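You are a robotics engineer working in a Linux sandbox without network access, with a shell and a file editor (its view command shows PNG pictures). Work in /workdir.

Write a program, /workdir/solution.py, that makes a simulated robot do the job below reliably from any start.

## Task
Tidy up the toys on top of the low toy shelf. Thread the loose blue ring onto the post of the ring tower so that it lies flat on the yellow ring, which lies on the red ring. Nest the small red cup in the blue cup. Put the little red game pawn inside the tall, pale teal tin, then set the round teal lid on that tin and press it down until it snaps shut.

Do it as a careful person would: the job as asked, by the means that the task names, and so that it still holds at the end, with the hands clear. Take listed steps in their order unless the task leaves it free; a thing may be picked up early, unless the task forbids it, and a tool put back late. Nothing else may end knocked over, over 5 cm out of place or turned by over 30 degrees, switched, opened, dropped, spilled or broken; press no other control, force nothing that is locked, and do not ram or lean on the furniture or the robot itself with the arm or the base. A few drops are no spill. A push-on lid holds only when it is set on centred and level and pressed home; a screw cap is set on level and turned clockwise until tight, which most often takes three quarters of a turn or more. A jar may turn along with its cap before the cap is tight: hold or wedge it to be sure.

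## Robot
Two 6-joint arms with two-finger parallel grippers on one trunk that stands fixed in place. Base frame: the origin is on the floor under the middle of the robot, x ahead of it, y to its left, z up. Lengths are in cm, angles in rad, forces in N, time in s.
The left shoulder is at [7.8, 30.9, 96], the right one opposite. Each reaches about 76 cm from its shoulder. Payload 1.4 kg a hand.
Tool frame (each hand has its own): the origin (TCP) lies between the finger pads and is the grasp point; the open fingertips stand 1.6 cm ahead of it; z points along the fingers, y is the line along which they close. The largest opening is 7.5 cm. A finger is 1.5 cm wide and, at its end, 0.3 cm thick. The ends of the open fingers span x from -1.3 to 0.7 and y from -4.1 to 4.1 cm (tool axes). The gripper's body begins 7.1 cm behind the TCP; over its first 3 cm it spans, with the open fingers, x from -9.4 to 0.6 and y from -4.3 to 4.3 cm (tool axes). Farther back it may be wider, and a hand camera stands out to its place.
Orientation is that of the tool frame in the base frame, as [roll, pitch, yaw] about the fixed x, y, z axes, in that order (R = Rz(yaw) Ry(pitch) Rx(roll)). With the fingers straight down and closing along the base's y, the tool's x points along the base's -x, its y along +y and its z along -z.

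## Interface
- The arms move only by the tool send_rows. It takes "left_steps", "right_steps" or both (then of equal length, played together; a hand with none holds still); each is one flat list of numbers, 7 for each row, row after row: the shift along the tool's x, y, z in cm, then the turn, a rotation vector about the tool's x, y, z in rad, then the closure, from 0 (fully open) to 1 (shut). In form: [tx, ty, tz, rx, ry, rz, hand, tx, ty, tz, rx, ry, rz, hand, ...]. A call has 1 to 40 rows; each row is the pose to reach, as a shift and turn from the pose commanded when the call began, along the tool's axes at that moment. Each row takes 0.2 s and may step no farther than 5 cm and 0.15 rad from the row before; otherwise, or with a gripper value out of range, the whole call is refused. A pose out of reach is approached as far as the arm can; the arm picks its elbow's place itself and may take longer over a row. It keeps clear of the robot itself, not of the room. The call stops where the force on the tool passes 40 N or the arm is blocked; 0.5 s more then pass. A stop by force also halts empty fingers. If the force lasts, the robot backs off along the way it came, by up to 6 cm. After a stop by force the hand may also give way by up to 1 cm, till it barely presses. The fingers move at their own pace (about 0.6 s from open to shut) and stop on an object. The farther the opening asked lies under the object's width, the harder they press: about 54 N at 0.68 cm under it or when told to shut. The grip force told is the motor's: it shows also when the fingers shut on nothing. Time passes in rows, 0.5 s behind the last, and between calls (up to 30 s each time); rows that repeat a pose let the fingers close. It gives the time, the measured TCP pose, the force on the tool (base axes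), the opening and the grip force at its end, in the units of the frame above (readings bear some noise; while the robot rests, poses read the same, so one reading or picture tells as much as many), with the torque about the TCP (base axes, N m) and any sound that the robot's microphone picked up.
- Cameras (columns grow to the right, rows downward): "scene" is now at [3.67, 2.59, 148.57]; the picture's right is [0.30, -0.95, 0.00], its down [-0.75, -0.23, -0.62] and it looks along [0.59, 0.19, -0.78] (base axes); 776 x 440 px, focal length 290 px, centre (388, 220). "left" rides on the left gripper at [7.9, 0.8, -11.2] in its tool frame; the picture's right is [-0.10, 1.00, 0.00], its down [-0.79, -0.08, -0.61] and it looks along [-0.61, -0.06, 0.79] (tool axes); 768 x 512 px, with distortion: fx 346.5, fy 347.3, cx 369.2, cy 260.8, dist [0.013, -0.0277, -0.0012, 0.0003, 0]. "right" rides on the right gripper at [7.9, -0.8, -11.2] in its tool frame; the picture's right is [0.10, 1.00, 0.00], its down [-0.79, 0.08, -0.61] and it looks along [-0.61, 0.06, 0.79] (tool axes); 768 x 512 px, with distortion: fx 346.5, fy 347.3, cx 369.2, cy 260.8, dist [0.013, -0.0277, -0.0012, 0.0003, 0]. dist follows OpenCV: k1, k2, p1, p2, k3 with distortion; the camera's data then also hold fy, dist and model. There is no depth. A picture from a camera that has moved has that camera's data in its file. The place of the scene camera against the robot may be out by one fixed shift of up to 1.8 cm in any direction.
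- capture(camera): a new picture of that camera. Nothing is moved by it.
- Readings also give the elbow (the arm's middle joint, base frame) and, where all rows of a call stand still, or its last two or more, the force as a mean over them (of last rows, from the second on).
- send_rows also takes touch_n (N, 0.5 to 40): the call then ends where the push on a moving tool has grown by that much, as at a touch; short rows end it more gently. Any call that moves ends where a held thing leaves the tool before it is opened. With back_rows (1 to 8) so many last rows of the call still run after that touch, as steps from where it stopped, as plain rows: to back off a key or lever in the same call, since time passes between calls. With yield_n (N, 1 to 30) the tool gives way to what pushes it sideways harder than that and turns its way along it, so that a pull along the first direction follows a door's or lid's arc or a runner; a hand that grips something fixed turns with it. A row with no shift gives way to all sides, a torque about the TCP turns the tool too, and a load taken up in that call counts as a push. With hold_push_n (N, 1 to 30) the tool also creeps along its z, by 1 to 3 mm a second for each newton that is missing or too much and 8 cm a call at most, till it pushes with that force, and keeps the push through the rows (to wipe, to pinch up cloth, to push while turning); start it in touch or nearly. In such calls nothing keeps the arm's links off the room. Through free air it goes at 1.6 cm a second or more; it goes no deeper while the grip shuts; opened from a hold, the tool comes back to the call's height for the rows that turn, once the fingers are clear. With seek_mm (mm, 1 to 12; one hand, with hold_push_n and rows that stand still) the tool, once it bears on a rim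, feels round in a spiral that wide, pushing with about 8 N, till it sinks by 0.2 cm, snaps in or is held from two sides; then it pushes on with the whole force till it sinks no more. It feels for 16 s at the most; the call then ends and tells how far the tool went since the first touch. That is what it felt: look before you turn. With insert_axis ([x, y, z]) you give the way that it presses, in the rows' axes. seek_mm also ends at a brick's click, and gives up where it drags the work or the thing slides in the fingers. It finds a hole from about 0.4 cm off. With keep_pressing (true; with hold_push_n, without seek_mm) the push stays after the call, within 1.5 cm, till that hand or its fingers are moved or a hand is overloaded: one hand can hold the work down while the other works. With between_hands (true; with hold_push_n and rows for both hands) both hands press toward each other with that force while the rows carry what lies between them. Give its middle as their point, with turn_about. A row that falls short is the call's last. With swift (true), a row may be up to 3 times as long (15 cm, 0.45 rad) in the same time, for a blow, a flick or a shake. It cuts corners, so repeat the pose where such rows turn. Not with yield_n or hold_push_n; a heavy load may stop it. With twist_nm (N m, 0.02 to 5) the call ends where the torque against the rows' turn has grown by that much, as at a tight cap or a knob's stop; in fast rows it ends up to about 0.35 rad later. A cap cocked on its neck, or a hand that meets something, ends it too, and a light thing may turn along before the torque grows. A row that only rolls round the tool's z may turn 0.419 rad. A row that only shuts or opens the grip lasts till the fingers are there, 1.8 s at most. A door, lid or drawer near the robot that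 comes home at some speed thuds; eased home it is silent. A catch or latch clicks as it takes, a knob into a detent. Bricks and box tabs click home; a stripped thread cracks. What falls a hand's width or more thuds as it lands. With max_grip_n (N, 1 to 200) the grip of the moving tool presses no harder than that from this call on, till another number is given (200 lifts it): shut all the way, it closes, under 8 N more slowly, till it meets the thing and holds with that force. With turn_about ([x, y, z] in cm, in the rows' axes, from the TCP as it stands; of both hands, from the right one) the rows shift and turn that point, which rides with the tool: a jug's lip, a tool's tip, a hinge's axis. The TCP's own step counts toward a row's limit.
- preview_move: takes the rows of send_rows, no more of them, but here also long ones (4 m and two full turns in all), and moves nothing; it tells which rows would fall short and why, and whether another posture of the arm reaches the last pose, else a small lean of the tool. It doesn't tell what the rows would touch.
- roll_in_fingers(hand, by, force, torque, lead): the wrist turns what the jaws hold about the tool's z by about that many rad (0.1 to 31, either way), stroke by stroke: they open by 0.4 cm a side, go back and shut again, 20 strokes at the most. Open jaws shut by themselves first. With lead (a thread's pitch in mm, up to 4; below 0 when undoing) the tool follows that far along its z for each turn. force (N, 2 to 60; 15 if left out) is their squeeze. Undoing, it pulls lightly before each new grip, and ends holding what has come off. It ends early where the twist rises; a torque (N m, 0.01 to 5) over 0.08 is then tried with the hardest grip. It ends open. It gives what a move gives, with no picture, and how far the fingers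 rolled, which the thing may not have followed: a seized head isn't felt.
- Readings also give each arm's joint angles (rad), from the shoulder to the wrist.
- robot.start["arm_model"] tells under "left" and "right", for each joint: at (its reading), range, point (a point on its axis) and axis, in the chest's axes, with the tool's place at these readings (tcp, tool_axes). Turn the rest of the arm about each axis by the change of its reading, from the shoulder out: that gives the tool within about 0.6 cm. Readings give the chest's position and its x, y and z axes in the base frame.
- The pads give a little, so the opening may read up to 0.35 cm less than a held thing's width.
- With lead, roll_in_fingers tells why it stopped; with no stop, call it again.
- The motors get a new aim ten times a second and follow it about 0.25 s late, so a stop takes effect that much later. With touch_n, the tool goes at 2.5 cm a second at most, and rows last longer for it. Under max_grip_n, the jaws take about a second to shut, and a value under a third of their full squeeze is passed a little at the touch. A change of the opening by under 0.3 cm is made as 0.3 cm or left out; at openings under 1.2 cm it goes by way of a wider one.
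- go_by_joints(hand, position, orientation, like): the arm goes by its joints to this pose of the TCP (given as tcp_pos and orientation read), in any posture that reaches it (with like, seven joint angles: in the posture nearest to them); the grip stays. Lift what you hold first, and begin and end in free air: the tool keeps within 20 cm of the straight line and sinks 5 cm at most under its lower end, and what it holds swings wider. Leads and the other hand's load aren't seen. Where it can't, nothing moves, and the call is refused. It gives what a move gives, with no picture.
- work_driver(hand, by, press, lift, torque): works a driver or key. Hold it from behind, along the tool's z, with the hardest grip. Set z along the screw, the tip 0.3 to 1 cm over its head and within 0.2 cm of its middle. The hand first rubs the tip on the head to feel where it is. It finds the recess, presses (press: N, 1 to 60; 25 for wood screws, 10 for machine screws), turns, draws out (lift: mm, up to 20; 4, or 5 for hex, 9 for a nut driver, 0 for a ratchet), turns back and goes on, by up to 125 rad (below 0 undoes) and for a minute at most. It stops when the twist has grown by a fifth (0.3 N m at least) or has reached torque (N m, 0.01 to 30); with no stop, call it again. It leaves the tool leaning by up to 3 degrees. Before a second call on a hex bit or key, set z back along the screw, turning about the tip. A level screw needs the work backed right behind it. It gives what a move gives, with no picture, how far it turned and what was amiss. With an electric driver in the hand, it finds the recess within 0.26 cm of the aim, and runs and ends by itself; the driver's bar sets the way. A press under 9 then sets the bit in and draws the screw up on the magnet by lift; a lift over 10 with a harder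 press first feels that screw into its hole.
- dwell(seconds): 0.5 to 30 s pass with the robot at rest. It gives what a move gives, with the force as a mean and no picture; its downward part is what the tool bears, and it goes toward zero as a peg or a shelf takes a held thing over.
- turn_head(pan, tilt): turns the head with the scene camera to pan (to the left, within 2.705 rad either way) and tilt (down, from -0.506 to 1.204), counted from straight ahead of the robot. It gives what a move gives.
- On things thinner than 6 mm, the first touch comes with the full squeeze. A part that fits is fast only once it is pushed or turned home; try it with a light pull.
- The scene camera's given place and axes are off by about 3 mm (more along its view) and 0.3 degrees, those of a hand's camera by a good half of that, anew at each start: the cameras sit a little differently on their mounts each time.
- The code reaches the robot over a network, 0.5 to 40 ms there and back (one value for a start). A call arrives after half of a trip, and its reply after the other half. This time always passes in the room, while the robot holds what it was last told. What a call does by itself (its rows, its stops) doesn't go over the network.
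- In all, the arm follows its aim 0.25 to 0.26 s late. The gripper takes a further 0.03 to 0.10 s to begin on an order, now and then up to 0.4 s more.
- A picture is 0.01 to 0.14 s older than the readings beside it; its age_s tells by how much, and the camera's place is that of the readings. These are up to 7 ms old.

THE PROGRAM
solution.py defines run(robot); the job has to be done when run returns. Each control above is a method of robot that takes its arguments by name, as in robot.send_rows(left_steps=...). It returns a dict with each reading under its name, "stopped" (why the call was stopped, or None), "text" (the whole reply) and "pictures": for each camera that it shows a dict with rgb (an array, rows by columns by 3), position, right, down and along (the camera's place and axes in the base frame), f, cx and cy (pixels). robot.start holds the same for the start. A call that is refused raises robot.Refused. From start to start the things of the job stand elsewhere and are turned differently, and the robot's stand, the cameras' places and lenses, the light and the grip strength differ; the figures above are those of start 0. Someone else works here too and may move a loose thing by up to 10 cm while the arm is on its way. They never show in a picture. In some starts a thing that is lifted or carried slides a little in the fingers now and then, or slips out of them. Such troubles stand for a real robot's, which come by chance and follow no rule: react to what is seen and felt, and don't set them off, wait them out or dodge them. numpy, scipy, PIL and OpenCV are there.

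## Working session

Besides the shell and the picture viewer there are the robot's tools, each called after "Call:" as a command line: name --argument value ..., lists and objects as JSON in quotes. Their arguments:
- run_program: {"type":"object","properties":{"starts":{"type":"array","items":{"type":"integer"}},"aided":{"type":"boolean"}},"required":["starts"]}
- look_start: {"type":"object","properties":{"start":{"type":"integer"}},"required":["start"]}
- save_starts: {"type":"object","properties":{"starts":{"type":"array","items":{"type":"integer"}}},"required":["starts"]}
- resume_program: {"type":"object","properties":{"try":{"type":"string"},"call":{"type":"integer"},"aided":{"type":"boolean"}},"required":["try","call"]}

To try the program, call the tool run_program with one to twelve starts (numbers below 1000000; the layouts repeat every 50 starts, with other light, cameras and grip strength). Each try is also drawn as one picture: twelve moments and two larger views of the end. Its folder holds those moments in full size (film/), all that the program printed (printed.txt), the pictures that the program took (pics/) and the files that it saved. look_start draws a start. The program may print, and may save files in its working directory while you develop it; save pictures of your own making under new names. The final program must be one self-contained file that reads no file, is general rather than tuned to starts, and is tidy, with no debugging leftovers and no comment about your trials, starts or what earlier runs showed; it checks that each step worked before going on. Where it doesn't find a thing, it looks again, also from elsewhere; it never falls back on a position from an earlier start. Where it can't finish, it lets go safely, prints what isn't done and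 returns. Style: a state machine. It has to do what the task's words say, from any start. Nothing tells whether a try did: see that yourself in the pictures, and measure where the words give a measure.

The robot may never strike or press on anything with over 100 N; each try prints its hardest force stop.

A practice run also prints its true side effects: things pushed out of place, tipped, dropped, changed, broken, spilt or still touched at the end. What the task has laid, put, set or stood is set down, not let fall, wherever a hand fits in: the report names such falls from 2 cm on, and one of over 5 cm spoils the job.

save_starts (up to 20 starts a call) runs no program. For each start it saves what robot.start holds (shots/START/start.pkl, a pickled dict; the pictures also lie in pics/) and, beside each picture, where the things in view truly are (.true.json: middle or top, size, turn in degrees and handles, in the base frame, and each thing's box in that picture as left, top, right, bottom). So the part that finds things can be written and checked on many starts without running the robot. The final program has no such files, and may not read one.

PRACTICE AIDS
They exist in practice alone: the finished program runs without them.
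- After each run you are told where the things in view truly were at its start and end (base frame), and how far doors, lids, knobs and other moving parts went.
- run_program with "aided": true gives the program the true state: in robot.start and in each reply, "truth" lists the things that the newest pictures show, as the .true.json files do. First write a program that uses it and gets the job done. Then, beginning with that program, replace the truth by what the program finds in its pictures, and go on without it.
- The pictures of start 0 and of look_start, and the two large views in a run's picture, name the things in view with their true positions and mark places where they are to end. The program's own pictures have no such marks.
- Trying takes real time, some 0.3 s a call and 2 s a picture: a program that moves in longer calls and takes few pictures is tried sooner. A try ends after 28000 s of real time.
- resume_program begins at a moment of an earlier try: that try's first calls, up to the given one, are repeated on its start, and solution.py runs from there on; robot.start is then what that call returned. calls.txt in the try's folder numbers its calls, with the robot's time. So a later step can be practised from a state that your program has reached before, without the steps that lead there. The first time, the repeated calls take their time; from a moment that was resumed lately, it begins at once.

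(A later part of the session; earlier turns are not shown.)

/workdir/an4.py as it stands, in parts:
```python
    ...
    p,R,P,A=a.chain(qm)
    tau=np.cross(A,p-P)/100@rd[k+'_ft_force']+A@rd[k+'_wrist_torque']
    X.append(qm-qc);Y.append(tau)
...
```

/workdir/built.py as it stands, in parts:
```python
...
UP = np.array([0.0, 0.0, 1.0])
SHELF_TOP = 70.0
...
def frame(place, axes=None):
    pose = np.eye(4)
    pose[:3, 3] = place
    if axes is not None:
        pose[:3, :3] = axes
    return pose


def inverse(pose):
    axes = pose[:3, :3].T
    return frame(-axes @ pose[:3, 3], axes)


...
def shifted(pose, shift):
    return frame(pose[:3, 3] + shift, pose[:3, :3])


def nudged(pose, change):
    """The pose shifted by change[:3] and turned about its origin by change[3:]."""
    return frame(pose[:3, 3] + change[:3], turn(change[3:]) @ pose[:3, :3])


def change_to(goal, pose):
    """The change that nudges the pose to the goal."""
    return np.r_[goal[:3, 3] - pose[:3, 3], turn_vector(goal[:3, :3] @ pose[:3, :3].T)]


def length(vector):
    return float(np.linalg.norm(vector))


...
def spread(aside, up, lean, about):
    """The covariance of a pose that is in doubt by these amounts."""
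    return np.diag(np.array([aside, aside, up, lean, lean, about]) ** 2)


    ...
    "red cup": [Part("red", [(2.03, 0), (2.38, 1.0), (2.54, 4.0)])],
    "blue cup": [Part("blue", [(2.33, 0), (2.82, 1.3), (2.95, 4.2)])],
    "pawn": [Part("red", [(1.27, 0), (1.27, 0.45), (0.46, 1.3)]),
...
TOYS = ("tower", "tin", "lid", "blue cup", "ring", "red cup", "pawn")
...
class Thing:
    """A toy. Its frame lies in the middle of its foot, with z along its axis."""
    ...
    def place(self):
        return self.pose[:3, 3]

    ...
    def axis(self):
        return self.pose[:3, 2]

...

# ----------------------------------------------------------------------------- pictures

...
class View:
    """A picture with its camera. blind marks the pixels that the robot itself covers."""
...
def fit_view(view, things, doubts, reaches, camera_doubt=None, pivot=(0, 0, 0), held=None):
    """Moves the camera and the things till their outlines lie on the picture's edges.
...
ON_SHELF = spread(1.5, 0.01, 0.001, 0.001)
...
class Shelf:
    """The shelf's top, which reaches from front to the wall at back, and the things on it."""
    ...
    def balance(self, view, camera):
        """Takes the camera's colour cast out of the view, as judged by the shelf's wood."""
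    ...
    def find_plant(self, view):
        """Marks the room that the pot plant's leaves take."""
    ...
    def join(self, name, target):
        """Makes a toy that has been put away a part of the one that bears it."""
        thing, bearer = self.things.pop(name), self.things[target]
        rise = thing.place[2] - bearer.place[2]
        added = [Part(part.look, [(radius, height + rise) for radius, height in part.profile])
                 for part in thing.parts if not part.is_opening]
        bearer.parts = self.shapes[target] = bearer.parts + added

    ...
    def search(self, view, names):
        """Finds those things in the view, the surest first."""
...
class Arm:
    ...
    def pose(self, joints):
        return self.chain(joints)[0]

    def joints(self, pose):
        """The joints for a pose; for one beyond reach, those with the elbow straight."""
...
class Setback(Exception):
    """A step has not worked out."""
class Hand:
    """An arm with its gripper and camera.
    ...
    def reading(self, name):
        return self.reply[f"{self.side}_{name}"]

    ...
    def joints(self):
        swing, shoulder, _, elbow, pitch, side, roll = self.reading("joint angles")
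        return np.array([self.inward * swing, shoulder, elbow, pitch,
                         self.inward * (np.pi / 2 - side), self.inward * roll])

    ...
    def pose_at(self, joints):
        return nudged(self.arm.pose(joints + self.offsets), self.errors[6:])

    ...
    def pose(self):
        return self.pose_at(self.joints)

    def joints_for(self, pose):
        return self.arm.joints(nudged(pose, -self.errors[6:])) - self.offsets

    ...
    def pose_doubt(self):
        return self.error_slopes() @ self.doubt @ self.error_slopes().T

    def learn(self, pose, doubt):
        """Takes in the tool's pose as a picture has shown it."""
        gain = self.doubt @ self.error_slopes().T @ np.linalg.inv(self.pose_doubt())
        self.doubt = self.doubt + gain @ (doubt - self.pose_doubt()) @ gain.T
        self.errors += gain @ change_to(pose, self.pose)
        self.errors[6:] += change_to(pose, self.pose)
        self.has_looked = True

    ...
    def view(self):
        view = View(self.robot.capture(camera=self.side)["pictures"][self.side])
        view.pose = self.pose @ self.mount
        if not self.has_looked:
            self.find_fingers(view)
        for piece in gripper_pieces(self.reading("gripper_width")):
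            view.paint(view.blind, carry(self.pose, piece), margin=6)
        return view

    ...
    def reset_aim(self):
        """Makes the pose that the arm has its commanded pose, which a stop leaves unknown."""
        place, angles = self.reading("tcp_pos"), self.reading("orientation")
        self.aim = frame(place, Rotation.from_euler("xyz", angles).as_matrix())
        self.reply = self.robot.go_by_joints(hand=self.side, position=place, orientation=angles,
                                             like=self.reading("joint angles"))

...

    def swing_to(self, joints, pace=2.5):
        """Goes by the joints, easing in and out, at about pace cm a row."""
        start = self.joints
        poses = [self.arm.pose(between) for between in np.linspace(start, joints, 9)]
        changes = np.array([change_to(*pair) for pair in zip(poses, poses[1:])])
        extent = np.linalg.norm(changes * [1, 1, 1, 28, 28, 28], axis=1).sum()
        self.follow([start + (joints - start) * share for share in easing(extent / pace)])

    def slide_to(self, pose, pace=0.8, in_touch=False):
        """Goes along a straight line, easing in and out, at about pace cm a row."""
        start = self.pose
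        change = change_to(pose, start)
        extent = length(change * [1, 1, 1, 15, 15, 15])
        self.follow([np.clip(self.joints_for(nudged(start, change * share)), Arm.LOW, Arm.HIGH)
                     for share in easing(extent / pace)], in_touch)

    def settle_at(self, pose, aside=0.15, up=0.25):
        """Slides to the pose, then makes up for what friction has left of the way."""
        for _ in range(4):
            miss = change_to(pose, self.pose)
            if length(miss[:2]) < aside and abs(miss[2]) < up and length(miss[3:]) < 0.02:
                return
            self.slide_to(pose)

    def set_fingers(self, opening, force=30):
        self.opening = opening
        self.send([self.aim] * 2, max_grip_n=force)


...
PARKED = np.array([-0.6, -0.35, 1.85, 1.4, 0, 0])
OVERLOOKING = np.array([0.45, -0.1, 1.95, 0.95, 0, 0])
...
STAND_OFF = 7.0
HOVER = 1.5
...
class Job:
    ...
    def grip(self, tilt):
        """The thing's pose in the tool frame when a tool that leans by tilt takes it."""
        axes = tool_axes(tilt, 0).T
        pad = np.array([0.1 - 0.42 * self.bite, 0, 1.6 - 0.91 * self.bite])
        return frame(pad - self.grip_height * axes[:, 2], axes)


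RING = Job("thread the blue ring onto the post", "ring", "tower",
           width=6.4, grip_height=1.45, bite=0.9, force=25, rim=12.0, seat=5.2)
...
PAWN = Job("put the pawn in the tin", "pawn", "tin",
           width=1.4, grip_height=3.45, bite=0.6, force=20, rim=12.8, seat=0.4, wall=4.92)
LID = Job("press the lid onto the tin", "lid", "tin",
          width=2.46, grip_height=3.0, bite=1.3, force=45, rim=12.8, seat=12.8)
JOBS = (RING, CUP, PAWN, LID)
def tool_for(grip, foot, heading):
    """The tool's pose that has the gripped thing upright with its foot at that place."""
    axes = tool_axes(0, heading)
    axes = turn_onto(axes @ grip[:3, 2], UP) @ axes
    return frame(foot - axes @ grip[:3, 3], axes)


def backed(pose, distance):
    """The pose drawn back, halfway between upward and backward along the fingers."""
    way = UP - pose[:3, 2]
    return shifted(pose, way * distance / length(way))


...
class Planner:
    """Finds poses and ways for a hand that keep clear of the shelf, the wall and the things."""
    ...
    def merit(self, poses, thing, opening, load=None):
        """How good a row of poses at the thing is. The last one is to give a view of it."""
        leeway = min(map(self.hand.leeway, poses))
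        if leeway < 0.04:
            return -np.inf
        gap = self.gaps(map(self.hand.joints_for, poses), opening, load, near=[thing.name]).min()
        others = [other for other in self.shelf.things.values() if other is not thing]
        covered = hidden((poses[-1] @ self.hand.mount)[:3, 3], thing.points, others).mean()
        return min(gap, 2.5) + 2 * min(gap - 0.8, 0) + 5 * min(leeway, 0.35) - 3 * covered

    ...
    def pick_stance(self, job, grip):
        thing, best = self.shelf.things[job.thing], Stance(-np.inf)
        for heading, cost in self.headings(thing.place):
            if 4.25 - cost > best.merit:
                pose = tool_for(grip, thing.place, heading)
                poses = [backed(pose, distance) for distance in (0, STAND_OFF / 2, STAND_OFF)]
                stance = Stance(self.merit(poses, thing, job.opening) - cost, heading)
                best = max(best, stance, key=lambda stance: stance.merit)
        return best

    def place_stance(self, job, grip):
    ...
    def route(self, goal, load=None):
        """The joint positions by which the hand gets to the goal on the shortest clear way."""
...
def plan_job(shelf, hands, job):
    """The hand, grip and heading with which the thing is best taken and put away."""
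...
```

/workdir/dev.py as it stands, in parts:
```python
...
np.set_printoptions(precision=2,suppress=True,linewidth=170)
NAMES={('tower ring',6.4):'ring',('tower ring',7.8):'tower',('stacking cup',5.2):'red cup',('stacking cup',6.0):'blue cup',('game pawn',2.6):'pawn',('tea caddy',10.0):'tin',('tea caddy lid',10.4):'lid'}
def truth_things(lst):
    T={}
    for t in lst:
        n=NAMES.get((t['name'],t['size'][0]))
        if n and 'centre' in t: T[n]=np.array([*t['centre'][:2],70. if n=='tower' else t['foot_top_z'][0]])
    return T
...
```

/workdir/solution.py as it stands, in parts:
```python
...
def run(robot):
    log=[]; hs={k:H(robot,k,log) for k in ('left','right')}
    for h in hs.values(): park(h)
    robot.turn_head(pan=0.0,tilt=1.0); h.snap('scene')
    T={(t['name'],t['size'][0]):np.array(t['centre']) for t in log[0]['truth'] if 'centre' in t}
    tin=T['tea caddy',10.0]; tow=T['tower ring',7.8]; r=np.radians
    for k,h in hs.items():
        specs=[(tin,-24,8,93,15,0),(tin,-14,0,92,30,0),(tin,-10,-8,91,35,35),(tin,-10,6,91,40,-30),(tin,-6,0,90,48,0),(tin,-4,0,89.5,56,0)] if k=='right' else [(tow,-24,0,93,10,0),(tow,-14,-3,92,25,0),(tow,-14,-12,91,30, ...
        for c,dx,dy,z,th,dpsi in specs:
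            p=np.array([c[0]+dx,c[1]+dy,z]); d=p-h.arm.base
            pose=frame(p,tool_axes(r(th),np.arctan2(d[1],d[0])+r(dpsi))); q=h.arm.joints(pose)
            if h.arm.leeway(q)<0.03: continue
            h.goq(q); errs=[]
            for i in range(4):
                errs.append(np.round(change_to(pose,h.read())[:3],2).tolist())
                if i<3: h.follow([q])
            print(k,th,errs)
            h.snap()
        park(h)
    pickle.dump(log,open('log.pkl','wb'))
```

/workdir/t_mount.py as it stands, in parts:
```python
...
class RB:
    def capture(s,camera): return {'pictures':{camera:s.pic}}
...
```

```bash
cd /workdir; sed -i 's/return min(gap, 2.5) + 2/return min(gap, 2.0) + 2/; s/if 4.25 - cost/if 3.75 - cost/' src/g_plan.py
cat > src/h_tidier.py <<'E'


# ----------------------------------------------------------------------------- the state machine

HEAD_POSES = [(0.0, 1.0), (0.3, 0.85), (-0.3, 1.15)]
STANDING = spread(0.4, 0.02, 0.002, 0.001)
IN_FINGERS = spread(0.4, 0.4, 0.08, 0.001)
MOST_SETBACKS = 6


class State(Enum):
    SURVEY = auto()
    CHOOSE = auto()
    REACH = auto()
    GRASP = auto()
    CARRY = auto()
    LOWER = auto()
    PRESS = auto()
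    RELEASE = auto()
    CHECK = auto()
    RECOVER = auto()
    DONE = auto()


class Tidier:
    """Each state is a method that returns the next state, or raises a Setback."""

    def __init__(self, robot):
        self.robot = robot
        self.hands = [Hand(robot, side) for side in ("left", "right")]
        self.hand = self.hands[0]
        self.shelf = None
        self.job = self.plan = self.stance = None
        self.grip = None
        self.done, self.setbacks = set(), Counter()

    def run(self):
        state = State.SURVEY
        while state is not State.DONE:
            try:
                state = getattr(self, state.name.lower())()
            except (Setback, self.robot.Refused) as setback:
                print(f"{state.name}: {setback}")
                self.setbacks[self.job] += 1
                state = State.RECOVER if self.setbacks[self.job] < 2 * MOST_SETBACKS else State.DONE
        for job in JOBS:
            print(f"{'Done' if job in self.done else 'NOT done'}: {job.wording}")

    # ---- seeing

    def look(self, *needed):
        """Takes a picture with the working hand and updates its pose, its grip and the things."""
        hand, shelf = self.hand, self.shelf
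        view = hand.view()
        shelf.balance(view, hand.side)
        leans = [0] if hand.has_looked else [0, -0.07, 0.07]
        fit, things, camera = max((self.fit_hand_view(view, [a, b, 0]) for a in leans for b in leans),
                                  key=lambda outcome: outcome[0].confirmed)
        gone = [name for name, match in fit.matches.items()
                if name in shelf.things and match.expected > 20 and match.share < 0.35]
        if gone:
            view.pose = camera if fit.confirmed > 60 else hand.pose @ hand.mount
            before = {name: shelf.things[name] for name in gone}
            shelf.search(view, gone)
            lost = {name: before[name] for name in gone if name not in shelf.things}
            fit, things, camera = self.fit_hand_view(view, change_to(view.pose, hand.pose @ hand.mount)[3:])
            shelf.things.update(lost)
        seen = {name for name, match in fit.matches.items() if match.confirmed > 10 and match.share > 0.35}
        for thing in things:
            if thing.name in seen and thing.name in shelf.things:
                shelf.things[thing.name] = thing
            elif thing.name in seen:
                self.grip = hand.mount @ inverse(camera) @ thing.pose
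        if seen & set(shelf.things):
            hand.learn(camera @ inverse(hand.mount), fit.doubt)
        for name in needed:
            if name not in seen:
                raise Setback(f"the {name} does not show where it should be")

    def fit_hand_view(self, view, lean):
        """Fits copies of the things to a hand's view, starting with the tool turned by lean."""
        hand = self.hand
        tool = nudged(hand.pose, np.r_[0, 0, 0, lean])
        view.pose = tool @ hand.mount
        things = [replace(thing) for thing in self.shelf.things.values() if thing.name != "plant"]
        doubts = {thing.name: STANDING if hand.has_looked else ON_SHELF / 4 for thing in things}
        held = None
        if self.grip is not None:
            held = Thing(self.job.thing, tool @ self.grip)
            things.append(held)
            doubts[held.name] = IN_FINGERS
        reaches = (24, 16, 10, 6, 4, 3, 3) if hand.has_looked else (40, 30, 20, 12, 8, 5, 3, 3)
        return fit_view(view, things, doubts, reaches, hand.pose_doubt(), tool[:3, 3], held), things, view.pose

    def look_from_head(self, pan, tilt):
        """Takes a scene picture and searches it for the toys that are not where they were."""
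        self.robot.turn_head(pan=pan, tilt=tilt)
        view = View(self.robot.capture(camera="scene")["pictures"]["scene"])
        self.shelf = shelf = self.shelf or Shelf(view)
        shelf.balance(view, "scene")
        if "plant" not in shelf.things:
            shelf.find_plant(view)
        things = [replace(thing) for thing in shelf.things.values() if thing.name != "plant"]
        fit = fit_view(view, things, {thing.name: STANDING for thing in things}, (8, 5, 3, 3),
                       spread(1.5, 1.5, 0.007, 0.007), view.pose[:3, 3])
        kept = {name for name, match in fit.matches.items() if match.share > 0.5}
        shelf.search(view, [name for name in self.toys_out() if name not in kept])

    def toys_out(self):
        return [name for name in TOYS if name not in {job.thing for job in self.done}]

    def missing(self):
        return [name for name in self.toys_out() if name not in self.shelf.things]

    # ---- moving

    @property
    def planner(self):
        return Planner(self.shelf, self.hand)

    def travel(self, joints):
        load = None if self.grip is None else Thing(self.job.thing, self.grip).points
        for stop in self.planner.route(joints, load):
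            self.hand.swing_to(stop, pace=2.5 if load is None else 1.6)

    def park(self):
        parked = PARKED * [self.hand.inward, 1, 1, 1, 1, 1]
        if np.abs(self.hand.joints - parked).max() > 0.1:
            self.travel(parked)

    def pick_pose(self):
        return tool_for(self.plan.grip, self.shelf.things[self.job.thing].place, self.plan.heading)

    def place_pose(self, height):
        """The tool's pose that has the held thing's foot so high above the target's foot."""
        foot = self.shelf.things[self.job.target].place + [*self.stance.foot[:2], height]
        return tool_for(self.grip, foot, self.stance.heading)

    def check_grip(self):
        if not -0.7 < self.hand.reading("gripper_width") - self.job.width < 0.4:
            raise Setback(f"the fingers do not hold the {self.job.thing} "
                          f"(opening {self.hand.reading('gripper_width')} cm)")

    # ---- the states

    def survey(self):
        """With the arms out of the way, finds the toys."""
        if self.shelf is None:
            for hand in self.hands:
                hand.reset_aim()
                hand.swing_to(np.r_[hand.joints[0], PARKED[1:]])
                hand.swing_to(PARKED * [hand.inward, 1, 1, 1, 1, 1])
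        else:
            self.park()
        for head_pose in HEAD_POSES:
            self.look_from_head(*head_pose)
            if not self.missing():
                break
        for self.hand in self.hands:
            if not self.hand.has_looked:
                self.travel(OVERLOOKING * [self.hand.inward, 1, 1, 1, 1, 1])
                self.look()
                self.park()
        return State.CHOOSE

    def choose(self):
        """Plans the next job that is still to do."""
        left = [job for job in JOBS if job not in self.done and self.setbacks[job] < MOST_SETBACKS
                and (job is not LID or PAWN in self.done)]
        if not left:
            return State.DONE
        self.job = left[0]
        for name in (self.job.thing, self.job.target):
            if name not in self.shelf.things:
                raise Setback(f"the {name} is not to be found")
        self.plan = plan_job(self.shelf, self.hands, self.job)
        self.hand = self.plan.hand
        return State.REACH

    def reach(self):
        """Brings the open fingers round the thing, looking at it on the way."""
        hand, name = self.hand, self.job.thing
        planned = self.shelf.things[name].place
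        hand.set_fingers(self.job.opening)
        self.travel(hand.joints_for(backed(self.pick_pose(), STAND_OFF)))
        for distance in (2.5, 0, 0):
            self.look(name)
            if length(self.shelf.things[name].place - planned) > 2:
                raise Setback(f"the {name} has been moved")
            hand.settle_at(backed(self.pick_pose(), distance))
        return State.GRASP

    def grasp(self):
        """Shuts the fingers on the thing and lifts it."""
        hand, job = self.hand, self.job
        hand.set_fingers(0, job.force)
        self.check_grip()
        self.grip = inverse(hand.pose) @ self.shelf.things.pop(job.thing).pose
        self.grip[1, 3] = 0
        hand.slide_to(backed(shifted(hand.pose, UP), 3))
        self.check_grip()
        self.look(job.thing)
        return State.CARRY

    def carry(self):
        """Takes the thing to above its target and lines it up there."""
        hand, job = self.hand, self.job
        self.stance = self.planner.place_stance(job, self.grip)
        if self.stance.merit < 0:
            raise Setback(f"the hand cannot get to the {job.target}")
        planned = self.shelf.things[job.target].place
        hover = self.place_pose(job.rim + HOVER)
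        self.travel(hand.joints_for(shifted(hover, UP - 4 * hover[:3, 2])))
        for _ in range(2):
            self.check_grip()
            self.look(job.thing, job.target)
            if length(self.shelf.things[job.target].place - planned) > 2:
                return State.CARRY
            hand.settle_at(self.place_pose(job.rim + HOVER))
        return State.LOWER

    def lower(self):
        """Lowers the thing past the target's rim, and on as far as the fingers can go."""
        hand, job = self.hand, self.job
        self.look(job.thing, job.target)
        hand.settle_at(self.place_pose(job.rim + 0.6), aside=0.1)
        self.look(job.thing, job.target)
        hand.settle_at(self.place_pose(job.rim + 0.6), aside=0.1)
        lowest = self.stance.foot[2]
        if job is LID:
            return State.PRESS
        for height in np.linspace(job.rim, lowest, int((job.rim - lowest) / 2) + 2)[1:]:
            hand.slide_to(self.place_pose(height), pace=0.5, in_touch=True)
            if change_to(hand.pose, self.place_pose(height))[2] > 0.9:
                raise Setback(f"the {job.thing} does not go down")
        self.check_grip()
        return State.RELEASE

    def press(self):
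        return State.DONE

    def release(self):
        """Opens the fingers and draws them away."""
        hand, job = self.hand, self.job
        hover = self.place_pose(job.rim + HOVER)
        foot = (hand.pose @ self.grip)[:3, 3]
        hand.set_fingers(job.release_opening)
        self.grip = None
        self.shelf.things[job.thing] = Thing(job.thing, frame([*foot[:2], SHELF_TOP + job.seat]))
        hand.slide_to(hover if job is not RING else shifted(hand.pose, 3 * UP))
        hand.slide_to(backed(hand.pose, 5))
        return State.CHECK

    def check(self):
        """Makes sure that the thing is where it belongs."""
        job = self.job
        if job is PAWN:
            del self.shelf.things[job.thing]
            self.look()
        else:
            self.look()
            self.shelf.join(job.thing, job.target)
        self.done.add(job)
        return State.SURVEY

    def recover(self):
        return State.DONE


def run(robot):
    Tidier(robot).run()
E
cat > hooks.py <<'E'


# ---- development hooks
import pickle, sys
np.set_printoptions(precision=2, suppress=True, linewidth=200)
_NAMES={('tower ring',6.4):'ring',('ring tower',11.0):'tower',('stacking cup',5.2):'red cup',('stacking cup',6.0):'blue cup',('game pawn',2.6):'pawn',('tea caddy',10.0):'tin',('tea caddy lid',10.4):'lid'}
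_LOG=open('log.txt','w'); _DATA=[]; _T=[0.0]; _TRUTH={}; _LAST={}
def _log(*a): print('%6.1f'%_T[0],*a,file=_LOG,flush=True)
class _Robot:
    def __init__(s,r): s._r=r; s.start=r.start; s.Refused=r.Refused
    def __getattr__(s,n):
        f=getattr(s._r,n)
        def call(**k):
            rep=f(**k); _T[0]=rep.get('t',_T[0]); _LAST['rep']=rep
            if rep.get('pictures'): _LAST['pic']=list(rep['pictures'].values())[0]
            for t in rep.get('truth') or []:
                nm=_NAMES.get((t['name'],t['size'][0]))
                if nm and 'centre' in t: _TRUTH[nm]=np.r_[t['centre'][:2],t['foot_top_z'][0],t['tilt']]
            extra={a:b for a,b in rep.items() if 'sound' in a or 'heard' in a}
            if rep.get('stopped') or extra: _log('   !',n,rep.get('stopped'),extra)
            return rep
        return call
def _wrap(cls,name,after):
    f=getattr(cls,name)
    def g(self,*a,**k):
        try: r=f(self,*a,**k)
        except Exception as e:
            after(self,a,k,e); raise
        after(self,a,k,r); return r
    setattr(cls,name,g)
def _after_look(s,a,k,r):
    h=s.hand; fit,things,view=_LAST['fit']; n=len(_DATA)
    _DATA.append(dict(t=_T[0],pic={**_LAST['pic'],'rgb':cv2.imencode('.jpg',np.asarray(_LAST['pic']['rgb']),[1,97])[1]},cam=view.pose,things=[(t.name,t.pose,[(p.look,p.profile) for p in t.parts]) for t in things],tool=h.pose,opening=h.reading('gripper_width'),truth=dict(_TRUTH),gain=s.shelf.gains[h.side],job=s.job and s.job.thing,held=s.grip is not None))
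    _log('  look',n,h.side,'d',fit.change[:3],np.degrees(fit.change[3:]).round(1),' '.join('%s:%d/%d'%(n,m.confirmed,m.expected) for n,m in fit.matches.items() if m.expected))
    if s.job:
        j=s.job; tg=s.shelf.things.get(j.target); th=Thing(j.thing,h.pose@s.grip) if s.grip is not None else s.shelf.things.get(j.thing)
        if th and tg:
            _log('       rel',th.place-tg.place,'lean',np.degrees(th.axis[:2]).round(1),'grip',(inverse(h.pose)@th.pose)[:3,3],'true',_TRUTH[j.thing]-_TRUTH[j.target] if j.thing in _TRUTH and j.target in _TRUTH else '')
def _after_fit(s,a,k,r):
    if not isinstance(r,Exception):
        if s.hand.has_looked or _LAST.get('fitpic') is not a[0] or r[0].confirmed>_LAST['fit'][0].confirmed:
            import copy; _LAST['fit']=(r[0],r[1],copy.copy(a[0])); _LAST['fitpic']=a[0]
_wrap(Tidier,'look',_after_look); _wrap(Tidier,'fit_hand_view',_after_fit)
_wrap(Tidier,'look_from_head',lambda s,a,k,r:_log('  head',{n:t.place.round(1).tolist() for n,t in s.shelf.things.items()}))
_wrap(Hand,'slide_to',lambda s,a,k,r:_log('    slide miss',change_to(s.pose,a[0])[:3],np.degrees(change_to(s.pose,a[0])[3:]).round(1),'F',s.reading('ft_force'),'w',s.reading('gripper_width')))
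_wrap(Hand,'swing_to',lambda s,a,k,r:_log('    swing',s.side,s.pose[:3,3],'miss',change_to(s.pose,s.pose_at(a[0]))[:3],'w',s.reading('gripper_width')))
_wrap(Hand,'set_fingers',lambda s,a,k,r:_log('    fingers',a,s.reading('gripper_width'),s.reading('grasp_force')))
def _after_state(nm):
    def f(s,a,k,r):
        _log(nm.upper(),'->',r)
        if nm=='choose' and s.plan: _log('  plan',s.job.thing,s.plan.hand.side,'tilt %.0f head %.0f merit %.1f'%(np.degrees(np.arccos(-s.plan.grip[2,2])),np.degrees(s.plan.heading),s.plan.merit))
        if nm=='carry' and s.stance: _log('  stance',s.stance)
    return f
for _s in State:
    if _s is not State.DONE: _wrap(Tidier,_s.name.lower(),_after_state(_s.name.lower()))
_run=run
def run(robot):
    try: _run(_Robot(robot))
    finally: pickle.dump(_DATA,open('data.pkl','wb'))
E
cat > mk.sh <<'E'
#!/bin/bash
cd /workdir; cat src/*.py > built.py; cat built.py "$@" > solution.py; python -m py_compile solution.py && wc -l solution.py
E
chmod +x mk.sh; ./mk.sh hooks.py
```

```text
1344 solution.py
```

Call:
run_program --starts '[8]' --aided true

```text
start 8: the program ran to its end; ended at 237 s after 157 calls; force stops 0; side effects: tea caddy lid is still touched; picture: runs/008_start8/film.png
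truly, at the start (base frame, cm): tower ring middle [39.1, 22.0, 70.9], turned -60.0 degrees; tower ring middle [50.7, 22.0, 74.3], turned 180.0 degrees; stacking cup middle [51.8, 7.6, 72.0], turned 157.0 degrees; stacking cup top [40.6, -14.8, 70.5], turned 38.0 degrees; game pawn middle [38.6, -25.3, 72.1], turned 27.0 degrees; tea caddy middle [58.4, -3.8, 76.4], turned -102.0 degrees; stacking cup middle [40.6, -14.8, 72.1], turned 38.0 degrees; tower ring middle [50.7, 22.0, 72.5], turned 180.0 degrees; ring tower middle [50.7, 22.0, 76.0], turned 180.0 degrees; tea caddy lid middle [53.7, -22.0, 71.7], turned 180.0 degrees
truly, at the end (base frame, cm): tower ring middle [50.4, 22.1, 76.1], turned -55.0 degrees; tower ring middle [50.7, 22.0, 74.3], turned 180.0 degrees; stacking cup middle [40.6, -14.8, 72.9], turned 139.0 degrees; stacking cup top [40.6, -14.8, 70.5], turned 38.0 degrees; game pawn middle [58.4, -3.9, 72.5], turned 20.0 degrees; tea caddy middle [58.4, -3.8, 76.4], turned -102.0 degrees; tea caddy lid middle [58.2, -3.8, 84.8], turned -175.0 degrees; stacking cup middle [40.6, -14.8, 72.1], turned 38.0 degrees; tower ring middle [50.7, 22.0, 72.5], turned 180.0 degrees; ring tower middle [50.7, 22.0, 76.0], turned 180.0 degrees; leafy plant middle [45.3, 54.8, 85.2], turned 180.0 degrees; crayon picture of flowers middle [64.1, 8.0, 128.0], turned -90.0 degrees; yellow paint bottle middle [42.3, -9.5, 45.3], turned -91.0 degrees
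Done: thread the blue ring onto the post
Done: nest the red cup in the blue cup
Done: put the pawn in the tin
NOT done: press the lid onto the tin
```

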